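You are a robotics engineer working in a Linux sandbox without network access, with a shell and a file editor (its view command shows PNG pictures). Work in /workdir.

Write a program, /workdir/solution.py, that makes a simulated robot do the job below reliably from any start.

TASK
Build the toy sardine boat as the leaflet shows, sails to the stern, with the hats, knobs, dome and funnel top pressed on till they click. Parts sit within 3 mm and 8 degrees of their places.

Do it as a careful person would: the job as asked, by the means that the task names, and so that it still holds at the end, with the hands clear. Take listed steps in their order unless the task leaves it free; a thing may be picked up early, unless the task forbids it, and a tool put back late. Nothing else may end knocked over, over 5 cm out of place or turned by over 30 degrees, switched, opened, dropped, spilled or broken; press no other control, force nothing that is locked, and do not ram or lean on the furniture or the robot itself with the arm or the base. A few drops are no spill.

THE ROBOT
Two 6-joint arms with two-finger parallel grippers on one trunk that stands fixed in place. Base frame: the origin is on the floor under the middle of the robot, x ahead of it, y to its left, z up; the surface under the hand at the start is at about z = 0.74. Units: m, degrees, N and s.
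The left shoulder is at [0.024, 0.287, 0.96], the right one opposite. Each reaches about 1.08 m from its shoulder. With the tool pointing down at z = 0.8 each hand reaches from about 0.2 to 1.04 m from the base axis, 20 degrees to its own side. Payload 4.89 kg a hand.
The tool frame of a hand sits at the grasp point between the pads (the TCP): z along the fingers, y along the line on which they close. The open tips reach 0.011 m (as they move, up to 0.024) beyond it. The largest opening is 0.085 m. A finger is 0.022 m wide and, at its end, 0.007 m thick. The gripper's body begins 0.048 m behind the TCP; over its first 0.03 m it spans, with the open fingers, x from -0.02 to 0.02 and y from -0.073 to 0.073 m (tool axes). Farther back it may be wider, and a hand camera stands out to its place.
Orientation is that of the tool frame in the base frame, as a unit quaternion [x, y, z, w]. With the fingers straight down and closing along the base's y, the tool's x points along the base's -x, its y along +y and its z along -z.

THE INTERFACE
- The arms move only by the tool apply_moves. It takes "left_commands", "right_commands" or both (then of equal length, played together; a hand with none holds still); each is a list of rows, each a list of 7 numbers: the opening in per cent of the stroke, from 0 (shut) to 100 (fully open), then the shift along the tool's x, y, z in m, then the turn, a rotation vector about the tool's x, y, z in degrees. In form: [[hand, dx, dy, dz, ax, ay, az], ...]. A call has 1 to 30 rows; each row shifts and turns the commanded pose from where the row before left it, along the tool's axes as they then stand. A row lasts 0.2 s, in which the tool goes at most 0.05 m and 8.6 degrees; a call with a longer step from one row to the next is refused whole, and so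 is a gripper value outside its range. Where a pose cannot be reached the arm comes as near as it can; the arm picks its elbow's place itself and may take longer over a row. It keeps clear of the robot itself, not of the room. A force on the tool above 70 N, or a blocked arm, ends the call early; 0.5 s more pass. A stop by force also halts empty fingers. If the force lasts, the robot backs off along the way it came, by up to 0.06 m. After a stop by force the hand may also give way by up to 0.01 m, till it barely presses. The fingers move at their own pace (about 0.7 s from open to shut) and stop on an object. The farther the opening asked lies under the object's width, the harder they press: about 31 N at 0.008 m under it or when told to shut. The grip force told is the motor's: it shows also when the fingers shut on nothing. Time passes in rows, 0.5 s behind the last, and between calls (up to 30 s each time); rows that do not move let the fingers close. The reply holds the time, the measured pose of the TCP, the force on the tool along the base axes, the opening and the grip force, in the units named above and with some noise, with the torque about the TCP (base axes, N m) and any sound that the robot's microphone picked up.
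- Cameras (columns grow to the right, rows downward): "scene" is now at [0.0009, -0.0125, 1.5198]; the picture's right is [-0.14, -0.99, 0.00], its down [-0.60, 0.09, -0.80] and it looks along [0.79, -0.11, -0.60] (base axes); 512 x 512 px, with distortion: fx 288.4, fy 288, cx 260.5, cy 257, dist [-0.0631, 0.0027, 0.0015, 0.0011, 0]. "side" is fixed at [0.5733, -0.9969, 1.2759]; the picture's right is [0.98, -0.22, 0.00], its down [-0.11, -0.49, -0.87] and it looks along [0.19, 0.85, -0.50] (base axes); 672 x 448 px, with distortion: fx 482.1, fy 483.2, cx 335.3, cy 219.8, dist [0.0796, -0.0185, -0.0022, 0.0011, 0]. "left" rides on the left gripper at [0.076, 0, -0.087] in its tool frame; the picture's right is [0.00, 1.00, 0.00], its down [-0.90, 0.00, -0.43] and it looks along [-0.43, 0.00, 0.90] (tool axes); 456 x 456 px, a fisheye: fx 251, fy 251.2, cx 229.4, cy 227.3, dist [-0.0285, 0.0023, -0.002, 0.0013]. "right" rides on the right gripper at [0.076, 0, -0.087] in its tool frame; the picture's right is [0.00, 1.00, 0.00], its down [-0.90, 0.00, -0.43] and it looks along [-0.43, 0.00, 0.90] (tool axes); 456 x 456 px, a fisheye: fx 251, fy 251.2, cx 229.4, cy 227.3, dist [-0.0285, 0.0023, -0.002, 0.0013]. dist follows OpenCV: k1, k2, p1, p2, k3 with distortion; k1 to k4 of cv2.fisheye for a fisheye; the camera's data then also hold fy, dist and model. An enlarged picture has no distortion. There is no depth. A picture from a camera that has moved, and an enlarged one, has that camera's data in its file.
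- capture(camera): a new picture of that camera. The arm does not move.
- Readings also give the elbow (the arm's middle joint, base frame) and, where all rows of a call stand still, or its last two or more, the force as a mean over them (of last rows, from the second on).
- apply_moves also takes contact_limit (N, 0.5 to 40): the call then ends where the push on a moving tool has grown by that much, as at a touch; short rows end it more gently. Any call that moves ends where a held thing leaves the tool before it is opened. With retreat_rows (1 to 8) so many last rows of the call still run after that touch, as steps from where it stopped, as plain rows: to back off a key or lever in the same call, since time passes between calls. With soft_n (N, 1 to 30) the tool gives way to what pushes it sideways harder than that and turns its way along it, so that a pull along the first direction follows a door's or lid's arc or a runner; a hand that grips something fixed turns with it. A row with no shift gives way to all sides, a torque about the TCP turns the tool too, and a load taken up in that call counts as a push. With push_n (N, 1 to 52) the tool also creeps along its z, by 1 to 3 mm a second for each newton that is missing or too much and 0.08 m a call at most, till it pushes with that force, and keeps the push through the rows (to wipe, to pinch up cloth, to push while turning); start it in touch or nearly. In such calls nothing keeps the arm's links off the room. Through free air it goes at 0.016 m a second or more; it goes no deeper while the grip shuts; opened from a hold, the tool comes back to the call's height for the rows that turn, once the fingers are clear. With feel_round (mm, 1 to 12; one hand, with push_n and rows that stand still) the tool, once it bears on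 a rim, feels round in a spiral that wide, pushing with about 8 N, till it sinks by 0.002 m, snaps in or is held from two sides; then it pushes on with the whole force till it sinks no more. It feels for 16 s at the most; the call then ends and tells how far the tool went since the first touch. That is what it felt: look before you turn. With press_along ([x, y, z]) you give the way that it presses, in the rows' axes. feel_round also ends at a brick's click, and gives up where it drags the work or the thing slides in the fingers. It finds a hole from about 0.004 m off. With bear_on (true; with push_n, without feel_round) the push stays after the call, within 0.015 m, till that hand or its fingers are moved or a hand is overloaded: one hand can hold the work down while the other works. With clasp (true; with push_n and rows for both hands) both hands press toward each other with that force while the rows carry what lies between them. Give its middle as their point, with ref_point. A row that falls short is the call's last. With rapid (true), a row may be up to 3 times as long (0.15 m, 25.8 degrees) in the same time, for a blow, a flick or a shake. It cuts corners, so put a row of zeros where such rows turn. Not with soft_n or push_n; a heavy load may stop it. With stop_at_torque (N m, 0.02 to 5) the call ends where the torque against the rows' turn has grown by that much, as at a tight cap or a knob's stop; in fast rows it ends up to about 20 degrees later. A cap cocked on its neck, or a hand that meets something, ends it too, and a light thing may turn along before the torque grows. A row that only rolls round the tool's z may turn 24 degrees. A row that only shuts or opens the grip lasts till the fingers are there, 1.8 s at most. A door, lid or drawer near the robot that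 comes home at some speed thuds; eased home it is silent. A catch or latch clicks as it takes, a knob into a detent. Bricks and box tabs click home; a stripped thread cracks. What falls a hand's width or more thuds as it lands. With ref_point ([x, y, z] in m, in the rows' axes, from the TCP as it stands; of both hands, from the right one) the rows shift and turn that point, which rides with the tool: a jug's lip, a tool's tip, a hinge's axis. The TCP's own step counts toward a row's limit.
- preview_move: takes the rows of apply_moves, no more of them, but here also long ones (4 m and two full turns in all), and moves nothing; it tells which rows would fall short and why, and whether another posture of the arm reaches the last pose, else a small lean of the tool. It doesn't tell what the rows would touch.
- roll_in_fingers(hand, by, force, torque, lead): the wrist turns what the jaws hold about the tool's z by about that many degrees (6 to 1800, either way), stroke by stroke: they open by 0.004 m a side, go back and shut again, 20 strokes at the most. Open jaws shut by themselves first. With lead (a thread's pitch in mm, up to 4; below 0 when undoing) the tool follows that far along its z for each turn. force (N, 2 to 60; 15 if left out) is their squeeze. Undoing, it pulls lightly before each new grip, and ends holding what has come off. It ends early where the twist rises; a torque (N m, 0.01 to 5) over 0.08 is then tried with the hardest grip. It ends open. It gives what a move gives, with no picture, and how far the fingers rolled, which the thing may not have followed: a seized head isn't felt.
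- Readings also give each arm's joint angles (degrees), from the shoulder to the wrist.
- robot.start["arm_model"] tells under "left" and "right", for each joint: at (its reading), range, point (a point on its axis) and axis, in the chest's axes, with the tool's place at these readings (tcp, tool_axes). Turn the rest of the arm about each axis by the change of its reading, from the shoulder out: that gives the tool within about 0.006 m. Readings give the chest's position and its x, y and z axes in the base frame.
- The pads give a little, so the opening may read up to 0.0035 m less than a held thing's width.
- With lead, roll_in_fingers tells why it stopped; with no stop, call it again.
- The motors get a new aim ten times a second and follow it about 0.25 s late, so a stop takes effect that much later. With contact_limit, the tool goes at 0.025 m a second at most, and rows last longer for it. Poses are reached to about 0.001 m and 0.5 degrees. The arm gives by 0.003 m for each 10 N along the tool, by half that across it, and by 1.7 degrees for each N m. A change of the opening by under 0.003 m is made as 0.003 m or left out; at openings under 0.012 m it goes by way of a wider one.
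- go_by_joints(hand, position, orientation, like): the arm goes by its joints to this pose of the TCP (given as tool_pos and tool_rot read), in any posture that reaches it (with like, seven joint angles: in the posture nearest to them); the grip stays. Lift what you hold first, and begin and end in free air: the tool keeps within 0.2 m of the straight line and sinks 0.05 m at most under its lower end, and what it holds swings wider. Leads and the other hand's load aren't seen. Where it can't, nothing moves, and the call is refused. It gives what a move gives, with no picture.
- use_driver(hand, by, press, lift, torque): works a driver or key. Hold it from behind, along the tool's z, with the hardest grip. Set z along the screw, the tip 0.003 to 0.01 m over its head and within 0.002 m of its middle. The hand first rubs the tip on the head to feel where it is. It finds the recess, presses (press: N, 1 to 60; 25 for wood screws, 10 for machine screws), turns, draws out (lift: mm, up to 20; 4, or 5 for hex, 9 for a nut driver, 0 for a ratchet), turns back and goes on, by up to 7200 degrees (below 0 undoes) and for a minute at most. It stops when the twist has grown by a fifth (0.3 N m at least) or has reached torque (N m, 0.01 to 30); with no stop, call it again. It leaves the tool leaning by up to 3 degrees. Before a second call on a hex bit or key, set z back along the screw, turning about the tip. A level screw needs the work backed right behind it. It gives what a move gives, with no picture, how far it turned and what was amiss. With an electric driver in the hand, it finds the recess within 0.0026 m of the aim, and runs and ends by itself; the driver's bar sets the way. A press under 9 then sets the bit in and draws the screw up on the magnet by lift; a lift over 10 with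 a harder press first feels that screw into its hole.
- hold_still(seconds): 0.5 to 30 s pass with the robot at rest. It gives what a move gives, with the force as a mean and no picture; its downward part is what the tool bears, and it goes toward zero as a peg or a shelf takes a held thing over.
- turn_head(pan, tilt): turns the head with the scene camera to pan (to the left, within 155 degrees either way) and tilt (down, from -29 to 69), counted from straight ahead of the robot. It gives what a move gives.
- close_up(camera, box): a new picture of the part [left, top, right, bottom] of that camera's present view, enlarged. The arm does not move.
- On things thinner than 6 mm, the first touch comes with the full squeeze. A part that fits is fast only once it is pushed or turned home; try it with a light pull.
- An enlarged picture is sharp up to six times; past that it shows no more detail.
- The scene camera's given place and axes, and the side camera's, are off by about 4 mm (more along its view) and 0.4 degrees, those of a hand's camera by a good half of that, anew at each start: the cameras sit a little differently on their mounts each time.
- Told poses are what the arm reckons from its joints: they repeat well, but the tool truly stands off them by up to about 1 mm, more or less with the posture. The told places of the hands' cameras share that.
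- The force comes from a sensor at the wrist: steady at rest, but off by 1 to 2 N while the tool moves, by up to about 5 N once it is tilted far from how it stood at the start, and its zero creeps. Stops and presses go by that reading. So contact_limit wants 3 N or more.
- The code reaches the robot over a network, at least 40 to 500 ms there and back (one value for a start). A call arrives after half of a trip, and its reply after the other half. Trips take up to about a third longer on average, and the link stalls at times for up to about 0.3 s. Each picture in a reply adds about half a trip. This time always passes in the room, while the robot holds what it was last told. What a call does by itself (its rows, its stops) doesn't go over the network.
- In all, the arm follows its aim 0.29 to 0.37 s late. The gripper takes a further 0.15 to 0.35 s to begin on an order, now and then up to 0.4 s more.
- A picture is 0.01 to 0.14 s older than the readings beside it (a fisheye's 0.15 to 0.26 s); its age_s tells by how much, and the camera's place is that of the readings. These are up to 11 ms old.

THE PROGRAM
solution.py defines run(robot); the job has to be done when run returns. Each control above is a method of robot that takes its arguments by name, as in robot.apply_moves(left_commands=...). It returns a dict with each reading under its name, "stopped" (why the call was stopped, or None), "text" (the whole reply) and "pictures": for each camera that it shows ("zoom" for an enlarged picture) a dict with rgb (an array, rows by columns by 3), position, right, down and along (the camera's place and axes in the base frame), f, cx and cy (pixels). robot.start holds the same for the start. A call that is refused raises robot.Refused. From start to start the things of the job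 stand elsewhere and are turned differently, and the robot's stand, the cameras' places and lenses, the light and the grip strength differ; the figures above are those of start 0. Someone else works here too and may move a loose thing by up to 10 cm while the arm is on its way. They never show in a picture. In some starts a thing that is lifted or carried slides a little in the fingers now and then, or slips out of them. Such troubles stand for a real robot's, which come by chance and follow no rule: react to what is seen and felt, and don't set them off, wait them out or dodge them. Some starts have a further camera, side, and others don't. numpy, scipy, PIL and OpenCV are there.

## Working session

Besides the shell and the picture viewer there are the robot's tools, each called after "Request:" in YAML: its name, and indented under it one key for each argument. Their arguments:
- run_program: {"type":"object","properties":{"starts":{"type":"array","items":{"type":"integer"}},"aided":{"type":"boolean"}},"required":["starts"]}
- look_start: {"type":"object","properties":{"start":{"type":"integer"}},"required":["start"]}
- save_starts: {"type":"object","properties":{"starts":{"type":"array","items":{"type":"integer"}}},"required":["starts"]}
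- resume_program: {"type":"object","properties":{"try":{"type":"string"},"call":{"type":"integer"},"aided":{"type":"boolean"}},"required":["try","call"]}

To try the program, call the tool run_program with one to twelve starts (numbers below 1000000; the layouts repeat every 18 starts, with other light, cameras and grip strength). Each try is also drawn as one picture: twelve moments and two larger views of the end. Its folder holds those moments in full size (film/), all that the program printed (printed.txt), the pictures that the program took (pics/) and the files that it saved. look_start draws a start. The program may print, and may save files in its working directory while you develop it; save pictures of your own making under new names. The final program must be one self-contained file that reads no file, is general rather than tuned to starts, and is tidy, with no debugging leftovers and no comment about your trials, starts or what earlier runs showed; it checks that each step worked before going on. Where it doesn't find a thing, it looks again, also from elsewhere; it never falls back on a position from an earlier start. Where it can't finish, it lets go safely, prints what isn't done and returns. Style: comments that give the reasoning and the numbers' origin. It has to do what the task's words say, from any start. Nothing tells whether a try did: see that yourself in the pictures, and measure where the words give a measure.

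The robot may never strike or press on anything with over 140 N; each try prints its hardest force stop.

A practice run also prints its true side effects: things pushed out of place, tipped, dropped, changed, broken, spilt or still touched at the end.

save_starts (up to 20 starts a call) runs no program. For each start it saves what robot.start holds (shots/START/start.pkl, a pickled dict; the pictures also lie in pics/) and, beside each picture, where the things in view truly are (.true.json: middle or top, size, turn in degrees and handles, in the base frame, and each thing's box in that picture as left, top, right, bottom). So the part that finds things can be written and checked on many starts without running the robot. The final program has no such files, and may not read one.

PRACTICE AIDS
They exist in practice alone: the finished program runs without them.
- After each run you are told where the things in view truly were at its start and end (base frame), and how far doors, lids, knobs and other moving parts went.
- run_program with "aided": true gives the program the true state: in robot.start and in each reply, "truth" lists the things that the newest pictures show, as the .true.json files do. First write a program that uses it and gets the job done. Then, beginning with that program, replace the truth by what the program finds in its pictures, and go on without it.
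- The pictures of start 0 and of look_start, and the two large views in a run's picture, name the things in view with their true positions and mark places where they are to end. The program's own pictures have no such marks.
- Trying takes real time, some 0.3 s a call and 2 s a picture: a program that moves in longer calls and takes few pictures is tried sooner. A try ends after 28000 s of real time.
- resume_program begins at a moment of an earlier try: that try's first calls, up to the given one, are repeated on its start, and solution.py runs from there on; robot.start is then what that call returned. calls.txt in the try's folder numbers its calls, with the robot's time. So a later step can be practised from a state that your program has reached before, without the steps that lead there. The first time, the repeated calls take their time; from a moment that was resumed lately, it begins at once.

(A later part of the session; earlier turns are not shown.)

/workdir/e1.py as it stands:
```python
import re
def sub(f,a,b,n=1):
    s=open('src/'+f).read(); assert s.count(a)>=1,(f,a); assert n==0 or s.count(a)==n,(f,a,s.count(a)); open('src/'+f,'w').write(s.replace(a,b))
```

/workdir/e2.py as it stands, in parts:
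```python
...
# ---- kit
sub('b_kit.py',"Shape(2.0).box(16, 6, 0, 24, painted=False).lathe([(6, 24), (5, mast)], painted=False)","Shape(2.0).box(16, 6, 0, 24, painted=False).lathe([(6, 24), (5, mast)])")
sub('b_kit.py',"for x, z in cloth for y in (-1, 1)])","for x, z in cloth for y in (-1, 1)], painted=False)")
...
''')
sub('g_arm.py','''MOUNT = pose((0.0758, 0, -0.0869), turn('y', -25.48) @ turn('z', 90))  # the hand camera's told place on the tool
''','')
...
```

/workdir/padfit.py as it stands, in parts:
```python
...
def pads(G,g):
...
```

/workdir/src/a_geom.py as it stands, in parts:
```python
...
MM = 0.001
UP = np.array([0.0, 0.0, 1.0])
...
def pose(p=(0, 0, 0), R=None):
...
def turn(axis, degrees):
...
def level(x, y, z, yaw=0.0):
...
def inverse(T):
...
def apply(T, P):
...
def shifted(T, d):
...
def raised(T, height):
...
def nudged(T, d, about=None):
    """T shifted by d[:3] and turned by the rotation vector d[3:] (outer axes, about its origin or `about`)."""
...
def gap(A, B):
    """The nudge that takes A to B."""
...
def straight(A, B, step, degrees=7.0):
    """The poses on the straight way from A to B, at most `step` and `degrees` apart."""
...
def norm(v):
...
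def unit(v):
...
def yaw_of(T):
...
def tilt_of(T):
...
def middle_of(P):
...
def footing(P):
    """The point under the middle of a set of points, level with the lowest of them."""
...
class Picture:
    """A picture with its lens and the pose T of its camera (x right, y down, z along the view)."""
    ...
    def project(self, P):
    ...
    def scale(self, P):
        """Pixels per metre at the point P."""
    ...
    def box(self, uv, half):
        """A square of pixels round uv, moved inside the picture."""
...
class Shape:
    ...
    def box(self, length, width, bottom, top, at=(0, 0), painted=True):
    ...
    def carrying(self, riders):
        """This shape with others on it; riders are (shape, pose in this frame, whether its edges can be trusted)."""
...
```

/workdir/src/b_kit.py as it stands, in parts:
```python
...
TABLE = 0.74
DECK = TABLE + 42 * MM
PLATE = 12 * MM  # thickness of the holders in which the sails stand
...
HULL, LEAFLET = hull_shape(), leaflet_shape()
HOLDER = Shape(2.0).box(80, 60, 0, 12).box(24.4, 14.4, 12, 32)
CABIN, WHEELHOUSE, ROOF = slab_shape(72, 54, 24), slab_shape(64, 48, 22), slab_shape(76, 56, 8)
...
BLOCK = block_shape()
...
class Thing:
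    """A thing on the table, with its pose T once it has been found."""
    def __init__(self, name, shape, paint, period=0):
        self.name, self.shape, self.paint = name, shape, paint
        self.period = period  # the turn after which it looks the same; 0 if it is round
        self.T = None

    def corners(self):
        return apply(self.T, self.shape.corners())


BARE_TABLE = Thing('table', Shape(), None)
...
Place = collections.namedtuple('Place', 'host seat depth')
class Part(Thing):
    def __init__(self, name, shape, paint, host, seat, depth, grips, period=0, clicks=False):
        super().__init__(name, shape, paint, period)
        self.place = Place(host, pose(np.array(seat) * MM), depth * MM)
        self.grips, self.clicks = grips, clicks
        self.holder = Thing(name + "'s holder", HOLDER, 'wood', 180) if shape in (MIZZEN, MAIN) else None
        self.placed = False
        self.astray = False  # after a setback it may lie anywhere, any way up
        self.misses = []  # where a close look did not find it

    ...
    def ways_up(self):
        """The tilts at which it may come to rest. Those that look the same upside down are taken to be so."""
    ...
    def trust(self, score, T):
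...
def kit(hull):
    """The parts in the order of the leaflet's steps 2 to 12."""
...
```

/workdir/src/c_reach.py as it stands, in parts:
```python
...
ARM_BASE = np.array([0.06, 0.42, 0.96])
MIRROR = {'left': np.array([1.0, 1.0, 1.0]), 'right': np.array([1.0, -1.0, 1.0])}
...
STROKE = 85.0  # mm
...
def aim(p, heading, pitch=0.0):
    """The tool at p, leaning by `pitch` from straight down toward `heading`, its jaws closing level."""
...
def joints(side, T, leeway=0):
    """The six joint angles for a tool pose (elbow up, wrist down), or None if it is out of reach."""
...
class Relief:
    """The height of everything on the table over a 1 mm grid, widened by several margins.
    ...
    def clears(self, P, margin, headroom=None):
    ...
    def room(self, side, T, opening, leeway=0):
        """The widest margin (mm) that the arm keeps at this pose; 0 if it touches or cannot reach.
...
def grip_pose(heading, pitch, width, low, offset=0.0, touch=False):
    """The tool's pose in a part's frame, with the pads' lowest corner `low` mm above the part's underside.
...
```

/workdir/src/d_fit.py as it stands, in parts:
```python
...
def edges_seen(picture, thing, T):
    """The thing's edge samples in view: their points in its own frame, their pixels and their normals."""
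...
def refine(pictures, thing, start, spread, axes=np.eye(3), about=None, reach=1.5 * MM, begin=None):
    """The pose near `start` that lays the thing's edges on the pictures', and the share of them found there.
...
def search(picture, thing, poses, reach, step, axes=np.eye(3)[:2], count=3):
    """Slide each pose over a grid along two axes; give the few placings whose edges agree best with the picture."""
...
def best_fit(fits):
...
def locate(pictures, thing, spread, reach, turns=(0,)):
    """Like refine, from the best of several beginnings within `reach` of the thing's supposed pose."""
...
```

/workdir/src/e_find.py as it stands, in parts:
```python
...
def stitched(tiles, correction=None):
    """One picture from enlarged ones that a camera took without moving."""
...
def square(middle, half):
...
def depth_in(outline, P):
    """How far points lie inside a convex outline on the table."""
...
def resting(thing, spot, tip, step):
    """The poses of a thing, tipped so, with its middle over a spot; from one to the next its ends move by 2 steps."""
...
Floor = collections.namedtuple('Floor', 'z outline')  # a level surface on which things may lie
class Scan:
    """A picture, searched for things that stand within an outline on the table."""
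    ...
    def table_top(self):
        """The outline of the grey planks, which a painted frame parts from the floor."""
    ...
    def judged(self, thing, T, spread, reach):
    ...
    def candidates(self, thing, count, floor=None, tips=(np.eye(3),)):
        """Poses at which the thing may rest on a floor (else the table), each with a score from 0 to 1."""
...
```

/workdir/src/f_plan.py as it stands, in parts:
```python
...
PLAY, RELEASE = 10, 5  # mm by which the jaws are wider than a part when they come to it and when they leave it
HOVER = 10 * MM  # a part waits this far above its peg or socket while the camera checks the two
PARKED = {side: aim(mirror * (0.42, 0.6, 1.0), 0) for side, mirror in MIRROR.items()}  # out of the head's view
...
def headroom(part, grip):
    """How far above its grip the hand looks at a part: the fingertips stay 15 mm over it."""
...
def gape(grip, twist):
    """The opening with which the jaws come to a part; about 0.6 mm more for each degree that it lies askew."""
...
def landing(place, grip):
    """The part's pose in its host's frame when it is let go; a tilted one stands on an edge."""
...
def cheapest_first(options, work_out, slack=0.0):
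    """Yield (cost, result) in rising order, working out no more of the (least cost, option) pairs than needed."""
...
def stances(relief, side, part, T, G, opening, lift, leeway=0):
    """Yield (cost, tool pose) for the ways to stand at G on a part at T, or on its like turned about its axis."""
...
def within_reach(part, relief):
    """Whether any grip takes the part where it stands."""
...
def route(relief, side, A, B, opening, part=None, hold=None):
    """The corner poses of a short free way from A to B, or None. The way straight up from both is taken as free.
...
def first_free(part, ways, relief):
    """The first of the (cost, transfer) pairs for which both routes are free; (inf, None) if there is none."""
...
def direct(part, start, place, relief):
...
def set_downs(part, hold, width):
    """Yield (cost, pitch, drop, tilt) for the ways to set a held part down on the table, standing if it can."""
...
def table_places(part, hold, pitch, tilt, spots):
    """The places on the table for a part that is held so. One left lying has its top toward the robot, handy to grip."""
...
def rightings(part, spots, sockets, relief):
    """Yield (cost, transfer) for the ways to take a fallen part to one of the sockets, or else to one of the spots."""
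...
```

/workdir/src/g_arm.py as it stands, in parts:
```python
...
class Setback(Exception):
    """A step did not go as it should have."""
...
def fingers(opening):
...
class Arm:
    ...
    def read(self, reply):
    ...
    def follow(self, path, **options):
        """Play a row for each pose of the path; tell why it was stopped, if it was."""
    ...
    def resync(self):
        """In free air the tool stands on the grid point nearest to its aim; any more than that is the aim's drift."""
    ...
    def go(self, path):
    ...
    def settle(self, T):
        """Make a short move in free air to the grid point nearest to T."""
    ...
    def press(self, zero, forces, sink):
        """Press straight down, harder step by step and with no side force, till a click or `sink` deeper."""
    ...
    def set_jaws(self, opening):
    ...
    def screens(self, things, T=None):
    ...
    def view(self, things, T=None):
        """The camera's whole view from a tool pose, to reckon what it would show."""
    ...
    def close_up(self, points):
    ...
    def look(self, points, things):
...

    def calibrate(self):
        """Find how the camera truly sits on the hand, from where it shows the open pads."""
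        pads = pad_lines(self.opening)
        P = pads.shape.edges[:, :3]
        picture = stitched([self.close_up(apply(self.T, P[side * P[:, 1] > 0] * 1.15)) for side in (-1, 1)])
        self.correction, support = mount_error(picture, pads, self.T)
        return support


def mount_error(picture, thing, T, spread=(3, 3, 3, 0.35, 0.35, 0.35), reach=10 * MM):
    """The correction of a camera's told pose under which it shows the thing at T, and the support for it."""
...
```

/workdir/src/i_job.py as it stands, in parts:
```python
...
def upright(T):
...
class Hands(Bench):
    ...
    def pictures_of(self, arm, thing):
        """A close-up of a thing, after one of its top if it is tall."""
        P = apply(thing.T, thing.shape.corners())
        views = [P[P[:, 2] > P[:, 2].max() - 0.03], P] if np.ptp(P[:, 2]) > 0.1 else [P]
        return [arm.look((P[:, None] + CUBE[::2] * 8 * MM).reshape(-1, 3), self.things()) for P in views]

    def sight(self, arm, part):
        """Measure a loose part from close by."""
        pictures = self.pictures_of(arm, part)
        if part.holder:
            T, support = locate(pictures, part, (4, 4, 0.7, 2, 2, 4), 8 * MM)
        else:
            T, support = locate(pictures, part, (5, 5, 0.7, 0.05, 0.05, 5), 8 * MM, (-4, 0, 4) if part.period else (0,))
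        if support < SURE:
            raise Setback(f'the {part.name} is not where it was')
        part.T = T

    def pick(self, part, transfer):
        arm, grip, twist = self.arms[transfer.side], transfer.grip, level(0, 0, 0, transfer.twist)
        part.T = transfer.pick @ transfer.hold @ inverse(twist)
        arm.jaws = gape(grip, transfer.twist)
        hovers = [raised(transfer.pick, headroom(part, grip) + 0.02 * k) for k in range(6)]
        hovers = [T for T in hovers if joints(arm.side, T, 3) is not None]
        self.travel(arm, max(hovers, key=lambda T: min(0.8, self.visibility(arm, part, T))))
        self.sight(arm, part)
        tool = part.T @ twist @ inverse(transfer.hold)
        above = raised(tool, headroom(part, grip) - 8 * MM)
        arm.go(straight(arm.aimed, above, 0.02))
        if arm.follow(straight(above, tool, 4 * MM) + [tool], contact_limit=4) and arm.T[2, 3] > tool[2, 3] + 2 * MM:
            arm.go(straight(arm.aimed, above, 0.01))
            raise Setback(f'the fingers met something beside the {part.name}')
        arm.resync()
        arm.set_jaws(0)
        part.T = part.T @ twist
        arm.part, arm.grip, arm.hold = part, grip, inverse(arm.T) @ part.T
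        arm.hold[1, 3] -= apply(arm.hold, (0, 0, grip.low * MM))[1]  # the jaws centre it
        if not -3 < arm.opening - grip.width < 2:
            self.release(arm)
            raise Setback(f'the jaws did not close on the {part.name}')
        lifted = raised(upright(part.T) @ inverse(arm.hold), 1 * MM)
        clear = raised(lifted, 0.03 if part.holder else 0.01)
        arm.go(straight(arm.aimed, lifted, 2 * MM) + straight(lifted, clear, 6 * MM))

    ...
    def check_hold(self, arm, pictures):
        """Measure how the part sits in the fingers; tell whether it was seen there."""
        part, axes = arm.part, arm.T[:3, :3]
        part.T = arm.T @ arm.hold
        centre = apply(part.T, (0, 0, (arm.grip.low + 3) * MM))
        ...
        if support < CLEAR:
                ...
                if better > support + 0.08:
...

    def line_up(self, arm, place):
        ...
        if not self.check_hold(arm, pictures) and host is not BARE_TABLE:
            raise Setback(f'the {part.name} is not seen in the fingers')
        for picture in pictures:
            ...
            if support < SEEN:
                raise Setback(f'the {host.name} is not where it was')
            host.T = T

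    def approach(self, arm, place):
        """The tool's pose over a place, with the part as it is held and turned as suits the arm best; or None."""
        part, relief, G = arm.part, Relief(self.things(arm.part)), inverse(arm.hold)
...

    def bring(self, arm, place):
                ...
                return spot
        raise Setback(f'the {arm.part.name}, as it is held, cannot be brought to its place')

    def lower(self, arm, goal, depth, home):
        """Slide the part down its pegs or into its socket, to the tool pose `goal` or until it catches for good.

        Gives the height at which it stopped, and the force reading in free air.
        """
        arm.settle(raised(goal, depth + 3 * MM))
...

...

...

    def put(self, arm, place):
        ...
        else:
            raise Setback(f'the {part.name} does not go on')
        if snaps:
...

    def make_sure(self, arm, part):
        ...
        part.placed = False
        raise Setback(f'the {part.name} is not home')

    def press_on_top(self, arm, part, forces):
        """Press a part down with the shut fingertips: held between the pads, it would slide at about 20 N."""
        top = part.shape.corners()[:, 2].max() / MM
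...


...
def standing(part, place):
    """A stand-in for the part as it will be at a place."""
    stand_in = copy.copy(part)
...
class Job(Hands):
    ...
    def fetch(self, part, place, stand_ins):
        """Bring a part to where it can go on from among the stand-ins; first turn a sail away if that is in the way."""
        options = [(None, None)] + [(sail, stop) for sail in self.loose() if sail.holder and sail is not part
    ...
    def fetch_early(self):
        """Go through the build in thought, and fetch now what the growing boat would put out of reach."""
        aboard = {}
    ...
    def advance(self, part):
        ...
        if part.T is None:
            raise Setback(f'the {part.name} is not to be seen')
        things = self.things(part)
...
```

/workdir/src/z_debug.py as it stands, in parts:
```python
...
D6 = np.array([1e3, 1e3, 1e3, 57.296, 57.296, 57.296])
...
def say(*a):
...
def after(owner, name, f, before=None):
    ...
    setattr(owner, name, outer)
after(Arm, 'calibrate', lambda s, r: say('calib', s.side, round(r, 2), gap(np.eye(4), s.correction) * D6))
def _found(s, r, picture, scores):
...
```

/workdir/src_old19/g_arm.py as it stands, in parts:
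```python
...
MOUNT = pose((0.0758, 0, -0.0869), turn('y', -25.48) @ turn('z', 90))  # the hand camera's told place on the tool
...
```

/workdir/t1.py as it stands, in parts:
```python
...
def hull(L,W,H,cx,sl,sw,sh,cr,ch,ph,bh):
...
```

```bash
cd /workdir; cat > src/h_bench.py <<'E'


# ---------------------------------------------------------------------------
# What is where
# ---------------------------------------------------------------------------

# A fit is rated by the share of the thing's edges that show where it puts them. True fits reach 0.6 to 0.95,
# chance ones seldom 0.4. A find is rated by that share times the likeness of its paint.
CLEAR, SURE, SEEN, LIKELY = 0.7, 0.55, 0.45, 0.3
CUBE = np.array(list(itertools.product((-1, 1), (-1, 1), (0, 1))))


class Bench:
    """The robot, and what it knows of the things before it."""

    def __init__(self, robot):
        self.robot = robot
        self.arms = {side: Arm(robot, side) for side in MIRROR}
        self.hull, self.leaflet = Thing('hull', HULL, 'wood', 360), Thing('leaflet', LEAFLET, None)
        self.parts = kit(self.hull)
        self.sails = [part for part in self.parts if part.holder]
        self.head_correction = None
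        self.top = None  # the outline of the table top
        self.lookouts = itertools.cycle((0.92, 0.8, 1.05))  # each survey looks down from elsewhere

    def things(self, *left_out):
        everything = [self.hull, self.leaflet, *self.parts, *(sail.holder for sail in self.sails)]
        return [thing for thing in everything if thing.T is not None and thing not in left_out]

    def loose(self):
        return [part for part in self.parts if not part.placed]

    def aboard(self):
        return [part for part in self.parts if part.placed]

    def boat(self):
        """The hull with what it carries so far, as one thing to look for."""
        # Parts sit within 0.5 mm of their seats, but a mast may lean by a degree.
        riders = [(p.shape, inverse(self.hull.T) @ p.T, p not in self.sails and p.place.host not in self.sails)
                  for p in self.aboard()]
        boat = Thing('boat', HULL.carrying(riders), 'wood', 360)
        boat.T = self.hull.T
        return boat

    def set_hull(self, T):
        """Take over a measured pose of the hull, all but its height and tilt: those are the camera's errors."""
        T = level(*T[:2, 3], DECK, yaw_of(T))
        for part in self.aboard():
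            part.T = T @ inverse(self.hull.T) @ part.T
        self.hull.T = T

    def travel(self, arm, goal):
        """Take one arm to a pose, with the other one parked."""
        if goal is not PARKED[arm.side]:
            self.park(*(other for other in self.arms.values() if other is not arm))
        relief = Relief(self.things(arm.part))
        way = route(relief, arm.side, arm.aimed, goal, arm.jaws or arm.opening, arm.part, arm.hold)
        if way is None:
            raise Setback(f'the {arm.side} arm has no free way')
        arm.travel(way)

    def park(self, *arms):
        for arm in arms:
            if norm(arm.aimed[:3, 3] - PARKED[arm.side][:3, 3]) > 0.01:
                self.travel(arm, PARKED[arm.side])

    def calibrate(self):
        """Find how the cameras sit on the hands, trying other backgrounds if the pads do not show clearly."""
        for arm in self.arms.values():
            arm.jaws, fits = STROKE, []
            for T in (PARKED[arm.side], *(PARKED[arm.side] @ level(0, 0, 0, roll) for roll in (40, -40))):
                if best_fit(fits)[1] < 0.75:
                    self.travel(arm, T)
                    fits.append(arm.find_mount())
            if best_fit(fits)[1] < SEEN:
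                raise Setback(f"the {arm.side} hand's camera does not show its pads")
            arm.correction = best_fit(fits)[0]

    def hover(self, point, height):
        """Take a hand to where its camera looks down on a point; give its arm, or None if neither gets there."""
        relief = Relief(self.things())
        for arm in sorted(self.arms.values(), key=lambda arm: norm(ARM_BASE * MIRROR[arm.side] - point)):
            for back, pitch, heading in itertools.product((0.17, 0.24, 0.32, 0.4), (0, 15), (0, 30, -30)):
                T = aim(point + (-back, 0, height), heading, pitch)
                if relief.room(arm.side, T, STROKE):
                    arm.jaws = STROKE
                    self.travel(arm, T)
                    return arm
        return None

    def sight_hull(self, pictures, spread, reach):
        """Measure the hull in a hand's pictures; give its pose as they show it."""
        for picture in pictures:
            picture.screens = [item for item in picture.screens if item[0] not in (self.hull, *self.aboard())]
        T, support = locate(pictures, self.boat(), spread, reach, (-2, -1, 0, 1, 2))
        if support < SEEN:
            raise Setback('the hull is not where it was')
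        self.set_hull(T)
        return T

    def panorama(self, wide, y):
        """The head's enlarged picture of the table, which is some 1.3 m long, to both sides of y."""
        points = [np.array([0.83, y + aside, TABLE]) for aside in (0.48, 0.16, -0.16, -0.48)]
        boxes = [wide.box(wide.project(point), max(43, 0.21 * wide.scale(point))) for point in points]
        tiles = [self.robot.close_up(camera='scene', box=box)['pictures']['zoom'] for box in boxes]
        return stitched(tiles, self.head_correction)

    def trace_boat(self, picture):
        """Find the boat again by its edges, since its parts cover its wood: where it was, or else up to 0.12 m off."""
        boat, spread = self.boat(), (5, 5, 0.01, 0.01, 0.01, 3)
        fit = locate([picture], boat, spread, 10 * MM, (-2, 0, 2))
        if fit[1] > SURE:
            return fit
        poses = [boat.T @ level(0, 0, 0, yaw) for yaw in range(-44, 45, 2)]
        return best_fit([fit] + [refine([picture], boat, T, spread, reach=6 * MM)
                                 for T in search(picture, boat, poses, 0.12, 4 * MM)])

    def overview(self):
        """Find the hull and the leaflet; give the head's enlarged picture of the table round them."""
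        self.park(*self.arms.values())
        known = self.head_correction is not None
        for pan in (0, 25, -25):
            self.robot.turn_head(pan=pan, tilt=42)
            wide = Picture(self.robot.capture(camera='scene')['pictures']['scene'], self.head_correction)
            anywhere = Scan(wide, square((0.85, 0), (0.3, 0.6)))
            for guess in [self.hull.T] if known else [T for _, T in anywhere.candidates(self.hull, 2)[:3:2]]:
                picture = self.panorama(wide, guess[1, 3])
                if known:
                    T, score = self.trace_boat(picture)
                else:
                    finds = Scan(picture, square(guess[:2, 3], 0.25)).candidates(self.hull, 1)
                    T, score = best_fit(find[::-1] for find in finds)
                if score > LIKELY:
                    self.set_hull(T)
                    self.find_leaflet(wide)
                    return picture
        raise Setback('the hull is not to be seen')

    def find_leaflet(self, wide):
        """The leaflet stands behind the hull, facing the robot; it matters only as a thing to keep clear of."""
        x, y = self.hull.T[:2, 3]
        poses = [level(x + 0.2, y, TABLE, yaw) for yaw in range(-28, 29, 4)]
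        T, support = best_fit(refine([wide], self.leaflet, T, (10, 10, 0.01, 0.01, 0.01, 3), reach=10 * MM)
                              for T in search(wide, self.leaflet, poses, 0.3, 0.008))
        if support > SURE:
            self.leaflet.T = T

    def set_head_right(self, picture):
        """The head's camera is off by up to 10 mm on the table; the hull, measured by a hand, sets it right."""
        arm, P = self.hover(self.hull.T[:3, 3], 0.24), HULL.corners()
        if arm is None:
            raise Setback('the hull is out of reach')
        halves = [arm.look(apply(self.hull.T, P[end * P[:, 0] > -0.05]), []) for end in (-1, 1)]
        self.sight_hull(halves, (8, 8, 1, 0.2, 0.2, 2), 15 * MM)
        correction, _ = mount_error(picture, self.hull, self.hull.T, (4, 4, 6, 0.4, 0.4, 0.4), 20 * MM)
        picture.T = picture.told @ correction
        self.top = Scan(picture, square((0.85, self.hull.T[1, 3]), (0.3, 0.7))).table_top()
        self.head_correction = correction

    def find_sails(self, scan, missing, scores):
        """Find the holders, and tell by the outline above each which sail it holds and which way that points."""
        finds = []
        for score, T in scan.candidates(missing[0].holder, 4):
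            for sail, yaw in itertools.product(missing, (0, 180)) if score > 0.7 * LIKELY else ():
                stand = T @ level(0, 0, 0, yaw)
                seen, support = refine([scan.picture], sail, raised(stand, PLATE), (0.5, 0.5, 0.3, 1.5, 1.5, 2),
                                       reach=5 * MM)
                finds.append((support, sail.trust(min(support, 1.5 * score), seen), sail, stand, seen))
        for _, score, sail, stand, seen in sorted(finds, key=lambda find: -find[0]):
            others = [other.holder.T for other in self.sails if other.T is not None]
            if sail.T is None and score > LIKELY and all(norm(T[:3, 3] - stand[:3, 3]) > 0.05 for T in others):
                sail.T, sail.holder.T, scores[sail] = seen, stand, score

    def floors(self):
        """The flat tops on which a fallen part may come to rest."""
        tops = [apply(thing.T, thing.shape.solids[0][0]) for thing in self.things()
                if thing.shape in (HULL, HOLDER, CABIN, WHEELHOUSE, ROOF, BLOCK) and not thing.astray]
        return [Floor(P[:, 2].max(), P[:, :2]) for P in tops]

    def whereabouts(self, scan, part):
        """The (score, pose) pairs for where a picture may show a part."""
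        if not part.astray:
            return scan.candidates(part, 4 if part.period else 10)
        finds = [find for floor in (None, *self.floors()) for find in scan.candidates(part, 4, floor, part.ways_up())]
        if part.place.host not in self.loose():  # it may also sit on its peg or in its socket, at any height
            finds += [scan.judged(part, raised(part.seat(), height), (1, 1, 2, 2, 2, 2), 3 * MM)
                      for height in np.arange(0, part.place.depth, 4 * MM)]
        return finds

    def find_parts(self, picture, scores):
        """Look in a picture for the loose parts that are not yet sure; the best matches claim their places first."""
        scan, own_fingers = Scan(picture, self.top), picture.screens
        unsure = [part for part in self.loose() if scores.get(part, 0) < SURE and (part.astray or not part.holder)]
        missing = [sail for sail in self.sails if sail.T is None]
        if missing:
            picture.screens = own_fingers + [(t, t.T) for t in self.things(*unsure, *(sail.holder for sail in missing))]
            self.find_sails(scan, missing, scores)
        picture.screens = own_fingers + [(t, t.T) for t in self.things(*unsure)]
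        finds = [(part.trust(score, T), part, T) for part in unsure for score, T in self.whereabouts(scan, part)]
        finds += [(scores[part], part, part.T) for part in unsure if part.T is not None]
        for part in unsure:
            part.T = None
        for score, part, T in sorted(finds, key=lambda find: -find[0]):
            if part.T is None and score > LIKELY:
                rivals = [t for t in self.things(self.leaflet) if not part.astray or t in self.loose()]
                if Relief(rivals).clears(footing(apply(T, part.shape.corners())) if part.astray else T[:3, 3], 4, -1):
                    part.T, scores[part] = T, score

    def survey(self):
        """Find the loose things: with the head first, then from above with a hand for what is still in doubt."""
        picture = self.overview()
        if self.head_correction is None:
            self.set_head_right(picture)
        for part in self.loose():
            if part.astray:
                part.T = None
        # A part that was seen before stays where it was unless a better match turns up: the boat may hide it now.
        scores = {part: SEEN for part in self.loose() if part.T is not None}
        self.find_parts(picture, scores)
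        x = next(self.lookouts)
        for y in (0, -0.3, 0.3, -0.5, 0.5):
            if all(scores.get(part, 0) >= (LIKELY if part.holder and not part.astray else SURE) for part in self.loose()):
                break
            point = np.array([x, self.hull.T[1, 3] + y, TABLE])
            arm = self.hover(point, 0.3)
            if arm:
                self.find_parts(arm.look(point + CUBE[::2] * 0.17, []), scores)
E
cat > src/i_hands.py <<'E'


# ---------------------------------------------------------------------------
# Handling a part
# ---------------------------------------------------------------------------

FLAT = (5, 5, 0.7, 0.05, 0.05, 5)  # the doubt about a thing that rests on a level surface: mm, then degrees


class Hands(Bench):
    def visibility(self, arm, thing, T, above=0.0):
        """The share of a thing, up from a height, that other things would leave in view from a tool pose."""
        counts = [np.sum(edges_seen(arm.view(things, T), thing, thing.T)[0][:, 2] >= above)
                  for things in (self.things(), [])]
        return counts[0] / max(counts[1], 30)

    def pictures_of(self, arm, thing, margin=8 * MM):
        """A close-up of a thing, after one of its top if it is tall."""
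        P = thing.corners()
        views = [P[P[:, 2] > P[:, 2].max() - 0.03], P] if np.ptp(P[:, 2]) > 0.1 else [P]
        return [arm.look((P[:, None] + CUBE[::2] * margin).reshape(-1, 3), self.things()) for P in views]

    def give_up_on(self, part):
        part.misses.append(part.T[:3, 3])
        part.astray = True
        raise Setback(f'the {part.name} is not where it was seen')

    def sight(self, arm, part):
        """Measure a loose part from close by."""
        spread, turns = FLAT, (-4, 0, 4) if part.period else (0,)
        if part.holder and tilt_of(part.T) < 10:
            # A mast leans in its holder, and from above that looks much like a shift: the holder fixes its foot.
            T, support = locate(self.pictures_of(arm, part.holder), part.holder, FLAT, 8 * MM, turns)
            spread, turns = (4, 4, 0.7, 2, 2, 4), (0,)
            if support > SEEN:
                part.holder.T, spread = T, (0.3, 0.3, 0.3, 1.2, 1.2, 3)
                part.T = T @ level(0, 0, PLATE, 180 * round(yaw_of(inverse(T) @ part.T) / 180))
        T, support = locate(self.pictures_of(arm, part), part, spread, 8 * MM, turns)
        if support < (SEEN if part.astray else SURE):  # one that is astray has just been examined
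            self.give_up_on(part)
        part.T = T

    def viewpoints(self, arm, part):
        """Rate and give the best two tool poses for seeing a part: close, unhindered and up to a radian apart."""
        P, relief, poses = part.corners(), Relief(self.things()), []
        for heading, pitch in itertools.product(range(-150, 151, 30), (-25, 0, 20, 40)):
            # The camera's axis crosses the tool's 72 mm beyond the TCP.
            tools = [aim(middle_of(P), heading, pitch) @ pose(-(norm(np.ptp(P, axis=0)) / 2 + back) * UP)
                     for back in (0.06, 0.12, 0.2)]
            poses += itertools.islice((T for T in tools if relief.room(arm.side, T, arm.opening) >= 8), 1)
        sights = {i: (T @ MOUNT)[:3, 3] - middle_of(P) for i, T in enumerate(poses)}
        worth = [min(0.8, self.visibility(arm, part, T)) / norm(sights[i]) for i, T in enumerate(poses)]
        return max(((worth[i] * worth[j] * min(1, norm(unit(sights[i]) - unit(sights[j]))), arm, poses[i], poses[j])
                    for i, j in itertools.combinations(sights, 2)), key=lambda pair: pair[0], default=(0, arm))

    def examine(self, part):
        """Look at a part that went astray from two sides, to tell how it lies; give the arm that looked."""
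        _, arm, *poses = max((self.viewpoints(arm, part) for arm in self.arms.values()), key=lambda pair: pair[0])
        size, pictures = norm(np.ptp(part.corners(), axis=0)), []
        for T in poses:
            self.travel(arm, T)
            pictures += self.pictures_of(arm, part, 15 * MM)
        step, fits = max(1 * MM, size / 60), []
        for poses in [[part.T]] + [resting(part, footing(part.corners()), tip, step) for tip in part.ways_up()]:
            for picture in pictures:
                fits += [refine(pictures, part, T, (4, 4, 2, 6, 6, 6), reach=2 * step)
                         for T in search(picture, part, poses, 12 * step, step, count=2)]
        # Where two ways up fit about alike, it is taken to stand: that can be put right at the next look.
        T, support = best_fit((T, support + 0.08 * (tilt_of(T) < 8)) for T, support in fits)
        if support < SURE:
            self.give_up_on(part)
        part.T = upright(T) if tilt_of(T) < 8 else T
        drops = np.array([TABLE] + [floor.z for floor in self.floors()]) - part.corners()[:, 2].min()
        if np.abs(drops).min() < 2.5 * MM:
            part.T = raised(part.T, drops[np.abs(drops).argmin()])
        return arm

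    def pick(self, part, transfer):
        arm, grip, twist = self.arms[transfer.side], transfer.grip, level(0, 0, 0, transfer.twist)
        part.T = transfer.pick @ transfer.hold @ inverse(twist)
        arm.jaws = gape(grip, transfer.twist)
        hovers = [raised(transfer.pick, headroom(part, grip) + 0.02 * k) for k in range(6)]
        hovers = [T for T in hovers if joints(arm.side, T, 3) is not None]
        self.travel(arm, max(hovers, key=lambda T: min(0.8, self.visibility(arm, part, T))))
        self.sight(arm, part)
        part.astray = True  # till it has been set down as planned
        tool = part.T @ twist @ inverse(transfer.hold)
        above = raised(tool, headroom(part, grip) - 8 * MM)
        arm.go(straight(arm.aimed, above, 0.02))
        if arm.follow(straight(above, tool, 4 * MM) + [tool], contact_limit=4) and arm.T[2, 3] > tool[2, 3] + 2 * MM:
            arm.go(straight(arm.aimed, above, 0.01))
            raise Setback(f'the fingers met something beside the {part.name}')
        arm.resync()
        arm.set_jaws(0)
        part.T = part.T @ twist
        arm.part, arm.grip, arm.hold = part, grip, inverse(arm.T) @ part.T
        arm.hold[1, 3] -= apply(arm.hold, (0, 0, grip.low * MM))[1]  # the jaws centre it
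        if not -3 < arm.opening - grip.width < 2:
            self.release(arm)
            raise Setback(f'the jaws did not close on the {part.name}')
        lifted = raised((upright(part.T) if tilt_of(part.T) < 5 else part.T) @ inverse(arm.hold), 1 * MM)
        clear = raised(lifted, 0.03 if part.holder else 0.01)
        arm.go(straight(arm.aimed, lifted, 2 * MM) + straight(lifted, clear, 6 * MM))

    def release(self, arm):
        part, arm.part = arm.part, None
        arm.set_jaws(max(arm.opening, arm.grip.width) + RELEASE)
        arm.resync()
        arm.go(straight(arm.aimed, raised(arm.aimed, headroom(part, arm.grip) - 5 * MM), 0.01))

    def check_hold(self, arm, pictures):
        """Measure how the part sits in the fingers; tell whether it was seen there."""
        part, axes = arm.part, arm.T[:3, :3]
        part.T = arm.T @ arm.hold
        centre = apply(part.T, (0, 0, (arm.grip.low + 3) * MM))
        # The part's size in the picture tells its distance less well than the arm knows it from the grip.
        along = unit(centre - pictures[0].T[:3, 3])
        slanted = np.column_stack([np.cross(axes[:, 1], along), axes[:, 1], along]), axes
        spread = (1.5, 0.3, 0.1, 1, 2, 3) if part.holder else (1.5, 0.3, 0.1, 0.4, 1, 0.5)
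        T, support = refine(pictures, part, part.T, spread, slanted, centre, (4 if part.holder else 1.5) * MM)
        if support < CLEAR:
            # It may have slid between the pads, or swung about the line on which they close.
            swung = [nudged(part.T, np.r_[0, 0, 0, np.radians(a) * axes[:, 1]], centre) for a in range(-30, 31, 3)]
            for begin in search(pictures[-1 if part.holder else 0], part, swung, 0.01, 1 * MM, axes.T[::2]):
                slid, better = refine(pictures, part, begin, (3, 0.3, 3, 0.6, 4, 1), axes, centre, 2 * MM)
                if better > support + 0.08:
                    T, support = slid, better
        if support > SEEN:
            part.T, arm.hold = T, inverse(arm.T) @ T
        return support > SEEN

    def line_up(self, arm, place):
        """Look at the part in the hand and at its host in the same pictures, so that their errors cancel.

        Gives the host's pose as they show it.
        """
        part, host, things = arm.part, place.host, self.things()
        mouth = apply(host.T @ place.seat, CUBE * (0.015, 0.015, -min(0.02, place.depth)) + place.depth * UP)
        P = part.corners()
        pictures = [arm.look(np.vstack([mouth, P[P[:, 2] < part.T[2, 3] + 0.06]]), things)]
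        if part.holder:
            pictures.append(arm.look(P, things))
        elif host is self.hull:
            pictures.append(arm.look(apply(host.T, np.r_[place.seat[:2, 3], 0] + CUBE * (0.1, 0.06, 0.02)), things))
        elif host in self.sails:
            pictures.append(arm.look(host.corners(), things))
        seen = self.check_hold(arm, pictures)
        if host is BARE_TABLE:
            return host.T
        if not seen:
            raise Setback(f'the {part.name} is not seen in the fingers')
        for picture in pictures:
            picture.screens = arm.screens(things)
        if host is self.hull:
            return self.sight_hull(pictures, (2, 2, 0.7, 0.25, 0.25, 0.6), 10 * MM)
        lean = 1.5 if host in self.sails else 0.7
        T, support = locate(pictures, host, (1.5, 1.5, 0.6, lean, lean, 3), 5 * MM)
        if support < SEEN:
            if host in self.parts:
                host.placed, host.astray = False, True
            raise Setback(f'the {host.name} is not where it was')
        host.T = T
        return T

    def approach(self, arm, place):
        """The tool's pose over a place, with the part as it is held and turned as suits the arm best; or None."""
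        part, relief, G = arm.part, Relief(self.things(arm.part)), inverse(arm.hold)
        # The hold is never quite the planned one, so the limits are eased: the part may
        # be let go 1.5 mm high, or up to 11 mm high if that is only to set it down.
        for drop in (1.5 * MM,) if place.depth else (1.5 * MM, 5 * MM, 11 * MM):
            goal, lift = raised(place.host.T @ landing(place, arm.grip), drop), place.depth + HOVER - 1.5 * MM
            for _, tool in stances(relief, arm.side, part, goal, G, arm.grip.width + RELEASE - 2, lift, leeway=3):
                if route(relief, arm.side, arm.aimed, raised(tool, lift), arm.opening, part, arm.hold):
                    return raised(tool, lift)
        return None

    def vantage(self, arm, host, over):
        """The pose `over`, or one beside it if a cap held there would hide the top of its host."""
        if host in self.parts:
            relief, aside = Relief(self.things(arm.part)), np.cross(over[:3, 1], UP)
            for T in (over, shifted(over, 0.02 * aside), shifted(over, -0.02 * aside)):
                arm.part.T = T @ arm.hold
                if (self.visibility(arm, host, T, host.shape.corners()[:, 2].max() - 0.025) > 0.3
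                        and relief.room(arm.side, T, arm.opening, 3)):
                    return T
        return over

    def bring(self, arm, place):
        """Carry the part over its place and line it up; give the tool's pose for letting go, and the seat's."""
        for _ in range(3):
            over = self.approach(arm, place)
            if over is None:
                break
            self.travel(arm, self.vantage(arm, place.host, over))
            spot = landing(place, arm.grip)
            spot = spot @ level(0, 0, 0, yaw_of(inverse(place.host.T @ spot) @ over @ arm.hold))
            planned = place.host.T @ spot @ inverse(arm.hold)
            host = self.line_up(arm, place)
            goal = host @ spot @ inverse(arm.hold)
            # A small correction leaves the planned margins as they are; a large one has to be planned anew.
            change = gap(planned, goal)
            if norm(change[:3]) < 6 * MM and norm(change[3:]) < np.radians(4):
                return goal, host @ place.seat
        raise Setback(f'the {arm.part.name}, as it is held, cannot be brought to its place')

    def lower(self, arm, goal, depth, home):
        """Slide the part down its pegs or into its socket, to the tool pose `goal` or until it catches for good.

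        Gives the height at which it stopped, and the force reading in free air.
        """
        arm.settle(raised(goal, depth + 3 * MM if depth else arm.T[2, 3] - goal[2, 3]))
        zero = arm.force

        def height():
            return arm.T[2, 3] - goal[2, 3]

        for _ in range(3):
            # Slowly through the mouth, where it may catch, and faster from there on.
            slow = np.arange(height() - 1 * MM, max(-1 * MM, depth - 4 * MM), -1.25 * MM)
            fast = np.arange(min(depth - 4 * MM, height() - 1 * MM), -1 * MM, -3 * MM)
            arm.follow([raised(arm.aimed, h - height()) for h in (*slow, *fast, -1 * MM, -1 * MM)], contact_limit=5)
            caught = height()
            if caught < home or not depth:
                break
            # Pegs and sockets are chamfered: leant on lightly, a part that has caught shows the way in.
            arm.press(zero, (5, 7, 8, 8), 2 * MM)
            if height() > caught - 1 * MM:
                break
        return height(), zero

    def put(self, arm, place):
        part = arm.part
        snaps = part.clicks and place is part.place
        # This far down, a part cannot miss any more: a cap is pressed the rest of the way, another part drops.
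        engaged = min(place.depth - 3 * MM, 8 * MM)
        # The hull slides at 3 N, so a part that misses is lifted and tried 1.5 mm aside, never rubbed about.
        for miss in [np.zeros(3)] * 2 + [turn('z', angle) @ (1.5 * MM, 0, 0) for angle in (0, 180, 60, 240, 120, 300)]:
            goal, seat = self.bring(arm, place)
            arm.clicked = False
            height, zero = self.lower(arm, shifted(goal, miss), place.depth, engaged if snaps else 2.5 * MM)
            if height < engaged or not place.depth:
                break
            arm.go(straight(arm.aimed, raised(arm.aimed, place.depth + HOVER - height), 5 * MM))
        else:
            raise Setback(f'the {part.name} does not go on')
        if snaps:
            arm.press(zero, (9, 13, 17, 21, 25), height + 1 * MM)
        if place.host.shape is HOLDER:
            other = next(sail for sail in self.sails if sail.holder is place.host)
            part.holder, other.holder = other.holder, part.holder
        self.release(arm)
        if place is not part.place:
            part.T = place.host.T @ place.seat
            part.astray = tilt_of(part.T) > 3
        elif not self.make_sure(arm, part, seat, height):
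            raise Setback(f'the {part.name} is not home')

    def make_sure(self, arm, part, seat, proud):
        """See that a part sits on its seat, and press it home if it has not clicked or still stands `proud`."""
        home = part.clicks and arm.clicked
        for presses_left in () if home else (2, 1, 0):
            part.T, fits = raised(seat, proud), []
            pictures = self.pictures_of(arm, part)
            for height in (0, proud) if proud > 2 * MM else (0,):
                part.T = raised(seat, height)
                fits.append(locate(pictures, part, (0.7, 0.7, 2, 2, 2, 3), 4 * MM))
            T, support = best_fit(fits)
            proud = max(0.0, T[2, 3] - seat[2, 3])
            part.T = raised(seat, proud)
            # One view tells the height to about 1 mm and the tilt to about 1.5 degrees.
            home = support > SEEN and proud < 2.5 * MM and tilt_of(T) < 5
            if home and not part.clicks or support < LIKELY or not presses_left:
                break
            self.press_on_top(arm, part, (12, 20, 27, 34, 41, 48, 52, 52) if part.clicks else (6, 9))
            if part.clicks and arm.clicked:
                home = True
                break
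        if home:
            if part.clicks and not arm.clicked:
                print(f'No click was heard from the {part.name}, but it is down and gives no further.')
            part.T, part.placed, part.astray = part.seat(), True, False
        return home

    def press_on_top(self, arm, part, forces):
        """Press a part down with the shut fingertips: held between the pads, it would slide at about 20 N."""
        top = part.shape.corners()[:, 2].max() / MM
        relief = Relief(self.things(part))
        ways = cheapest_first([(abs(pitch) / 10, grip_pose(heading, pitch, 0, top, touch=True))
                               for pitch in PITCHES for heading in ((0, 90) if part.period else (0,))],
                              lambda G: itertools.islice(stances(relief, arm.side, part, part.T, G, 12, 0.015), 1))
        for _, tool in itertools.islice(ways, 1):
            arm.jaws = 0
            self.travel(arm, raised(tool, 0.015))
            arm.settle(raised(tool, 9 * MM))
            zero = arm.force
            arm.follow(straight(arm.aimed, raised(arm.aimed, -12 * MM), 1.5 * MM), contact_limit=4)
            arm.press(zero, forces, 8 * MM)
            arm.go(straight(arm.aimed, raised(tool, 0.015), 5 * MM))
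            if relief.room(arm.side, arm.aimed, 30, 3):
                arm.set_jaws(30)  # so that the camera sees the part again

    def let_go(self, arm):
        """Lower the hand just where it is till it touches down, and open it."""
        bottom = raised(arm.aimed, TABLE - 10 * MM - arm.part.corners()[:, 2].min())
        if not arm.follow(straight(arm.aimed, bottom, 4 * MM) + [bottom], contact_limit=4):
            raise Setback(f'there is nothing under the {arm.part.name} to set it on')
        self.release(arm)
E
rm src/i_job.py
cat > src/j_job.py <<'E'


# ---------------------------------------------------------------------------
# Building the boat
# ---------------------------------------------------------------------------

AWKWARD = 6.5  # above this cost, a transfer is worth splitting into two easy ones
PATIENCE = 10  # goes at one part before giving up; standing it up or gripping it anew takes one too


def standing(part, place):
    """A stand-in for the part as it will be at a place."""
    stand_in = copy.copy(part)
    stand_in.T = place.host.T @ place.seat
    return stand_in


def attempt(step, *arguments):
    """Do a step and tell whether it went through. Whatever stops it, the robot has to go on or let go."""
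    try:
        step(*arguments)
    except Exception as trouble:
        print(f'Setback: {trouble}.')
        return False
    return True


class Job(Hands):
    def free_spots(self, part, things):
        """Up to five bare spots on the table for a part, the handiest first."""
        goal = part.seat() if part.place.host is self.hull else self.hull.T
        spots = np.stack(np.meshgrid(np.arange(0.5, 0.85, 0.02), np.arange(-0.7, 0.7, 0.02)), axis=-1).reshape(-1, 2)
        spots = spots[depth_in(self.top, spots) > 0.035]
        feet = np.vstack([apply(thing.T, thing.shape.edges[::4, :3])[:, :2] for thing in things])
        free = np.array([norm(feet - spot).min() for spot in spots]) - norm(part.shape.corners()[:, :2]).max()
        # Room for the fingers counts most; then nearness to both shoulders and to the part's place.
        cost = -np.minimum(free, 0.05) * 10 + spots[:, 0] + 0.5 * np.abs(spots[:, 1] - goal[1, 3] / 2)
        chosen = []
        for spot in spots[free > 0.02][np.argsort(cost[free > 0.02])]:
            if len(chosen) < 5 and all(norm(spot - other) > 0.08 for other in chosen):
                chosen.append(spot)
        return chosen

    def stopovers(self, part, things):
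        """Places where a part could stand and wait to be gripped anew."""
        if part.holder:
            return [Place(sail.holder, level(0, 0, PLATE, yaw), 20 * MM) for sail in self.sails for yaw in (0, 180)
                    if (sail is part or sail.placed) and sail.holder.T is not None]
        return [Place(BARE_TABLE, level(x, y, TABLE, yaw), 0)
                for x, y in self.free_spots(part, things) for yaw in range(0, part.period or 1, 30)]

    def relay(self, part, place, now, then, limit=np.inf):
        """The transfer to a stopover, among the things `now`, from which the part can go on among those `then`."""
        stops, now, then, best = self.stopovers(part, now), Relief(now), Relief(then), None
        for stop in stops if within_reach(part, now) else ():
            first, transfer = direct(part, part.T, stop, now)
            onward = direct(part, stop.host.T @ stop.seat, place, then)[0] if first < limit else np.inf
            if onward < limit:
                best, limit = transfer, max(first, onward) - 0.5
                if limit < 3:
                    break
        return best

    def carry(self, part, transfer):
        self.pick(part, transfer)
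        self.put(self.arms[transfer.side], transfer.place)

    def fetch(self, part, place, stand_ins):
        """Bring a part to where it can go on from among the stand-ins; first turn a sail away if that is in the way."""
        sails = [sail for sail in self.sails if sail is not part and sail.T is not None and sail in self.loose()]
        for sail, stop in [(None, None)] + [(sail, stop) for sail in sails for stop in self.stopovers(sail, [])]:
            aside = sail and not sail.astray and direct(sail, sail.T, stop, Relief(self.things(sail)))[1]
            now = [standing(sail, stop) if thing is sail else thing for thing in self.things(part)]
            transfer = (aside or not sail) and self.relay(part, place, now, [stand_ins.get(t, t) for t in now])
            if transfer:
                if sail:
                    self.carry(sail, aside)
                return self.carry(part, transfer)

    def fetch_early(self):
        """Go through the build in thought, and fetch now what the growing boat would put out of reach."""
        aboard = {}
        for part in self.parts:
            place = part.place._replace(host=aboard.get(part.place.host, part.place.host))
            then = [aboard.get(thing, thing) for thing in self.things(part)]
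            if not (part.placed or part.astray or part.T is None or direct(part, part.T, place, Relief(then))[1]
                    or self.relay(part, place, then, then)):
                self.fetch(part, place, aboard)
            aboard[part] = standing(part, place)

    def found_home(self, part):
        """Examine a part that went astray; tell whether it is on its seat after all, or could be pressed onto it."""
        arm = self.examine(part)
        off = part.T[:3, 3] - part.seat()[:3, 3]
        arm.clicked = False
        return (norm(off[:2]) < 4 * MM and off[2] < min(part.place.depth, 8 * MM) and tilt_of(part.T) < 8
                and self.make_sure(arm, part, raised(part.T, -off[2]), max(0.0, off[2])))

    def advance(self, part):
        """Take a part to its place, or a step toward that: onto its feet, or to a stopover."""
        if part.T is None:
            part.astray = True
            raise Setback(f'the {part.name} is not to be seen')
        if part.astray and self.found_home(part):
            return
        things = self.things(part)
        relief = Relief(things)
        if tilt_of(part.T) > 8:
            sockets = [part.place] + self.stopovers(part, things) if part.holder else []
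            _, transfer = first_free(part, rightings(part, self.free_spots(part, things), sockets, relief), relief)
        else:
            cost, transfer = direct(part, part.T, part.place, relief)
            if cost > AWKWARD:
                transfer = self.relay(part, part.place, things, things, cost - 1) or transfer
        if transfer is None:
            raise Setback(f'no grip takes the {part.name} on from where it is')
        self.carry(part, transfer)

    def set_down(self, arm):
        """Put what is in a hand where it can be taken anew: upright if it can be, else as it hangs in the fingers."""
        part, things = arm.part, self.things(arm.part)
        spots, ways = self.free_spots(part, things), sorted(set_downs(part, arm.hold, arm.grip.width))
        askew = (place for _, pitch, _, tilt in ways for place in table_places(part, arm.hold, pitch, tilt, spots))
        for place in itertools.chain(self.stopovers(part, things), askew):
            if self.approach(arm, place) is not None:
                return self.put(arm, place)
        raise Setback(f'there is no place to set the {part.name} down')

    def empty_hands(self):
        reading = self.robot.hold_still(seconds=1)  # jaws that have lost a part need this long to shut
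        for arm in self.arms.values():
            arm.read(reading)
            arm.resync()
            part = arm.part
            if part and arm.opening < 2:
                part.T = arm.part = None
            elif part:
                arm.grip = arm.grip._replace(width=arm.opening, tilt=0)
                if not attempt(self.set_down, arm) and arm.part:
                    self.let_go(arm)
                part.astray = True

    def take_stock(self):
        self.empty_hands()
        if self.head_correction is None:
            self.calibrate()
        self.survey()
        self.fetch_early()

    def build(self):
        """Fit the parts in the leaflet's order. After any setback, trust nothing and take stock again."""
        goes, in_order = collections.Counter(), False
        while self.loose() and goes[self.loose()[0]] < PATIENCE:
            part = self.loose()[0]
            goes[part] += 1
            in_order = (in_order or attempt(self.take_stock)) and attempt(self.advance, part)

    def stand_clear(self):
        self.empty_hands()
        self.park(*self.arms.values())


def run(robot):
    job = Job(robot)
    job.build()
    if not any(attempt(job.stand_clear) for _ in range(3)):
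        print('Not done: the hands could not be taken clear of the table.')
    if job.loose():
        print('Not done, these parts are not on the boat:', ', '.join(part.name for part in job.loose()))
    else:
        print('The boat is built.')
E
cat > e3.py <<'E'
exec(open('e1.py').read())
sub('b_kit.py',"""        self.T = None

    def corners(self):
        return apply(self.T""","""        self.T = None
        self.astray = False  # after a setback it may lie anywhere, any way up

    def corners(self):
        return apply(self.T""")
sub('b_kit.py',"""        self.placed = False
        self.astray = False  # after a setback it may lie anywhere, any way up
""","""        self.placed = False
""")
sub('g_arm.py','''    def calibrate(self):
        """Find how the camera truly sits on the hand, from where it shows the open pads."""''','''    def find_mount(self):
        """Find how the camera truly sits on the hand, from where it shows the open pads."""''')
sub('g_arm.py','''        self.correction, support = mount_error(picture, pads, self.T)
        return support
''','''        return mount_error(picture, pads, self.T)
''')
sub('z_debug.py',"after(Arm, 'calibrate', lambda s, r: say('calib', s.side, round(r, 2), gap(np.eye(4), s.correction) * D6))","after(Arm, 'find_mount', lambda s, r: say('calib', s.side, round(r[1], 2), gap(np.eye(4), r[0]) * D6))")
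E
python3 e3.py; cat src/[a-y]_*.py > /tmp/f.py; python3 -m pyflakes /tmp/f.py 2>&1 | head; awk 'length>120{print FILENAME": "FNR": "length}' src/[a-y]_*.py
```

```text
python3.13: No module named pyflakes
src/d_fit.py: 58: 123
src/e_find.py: 10: 123
src/e_find.py: 26: 123
src/f_plan.py: 181: 121
src/f_plan.py: 200: 125
src/f_plan.py: 204: 121
src/h_bench.py: 222: 122
```

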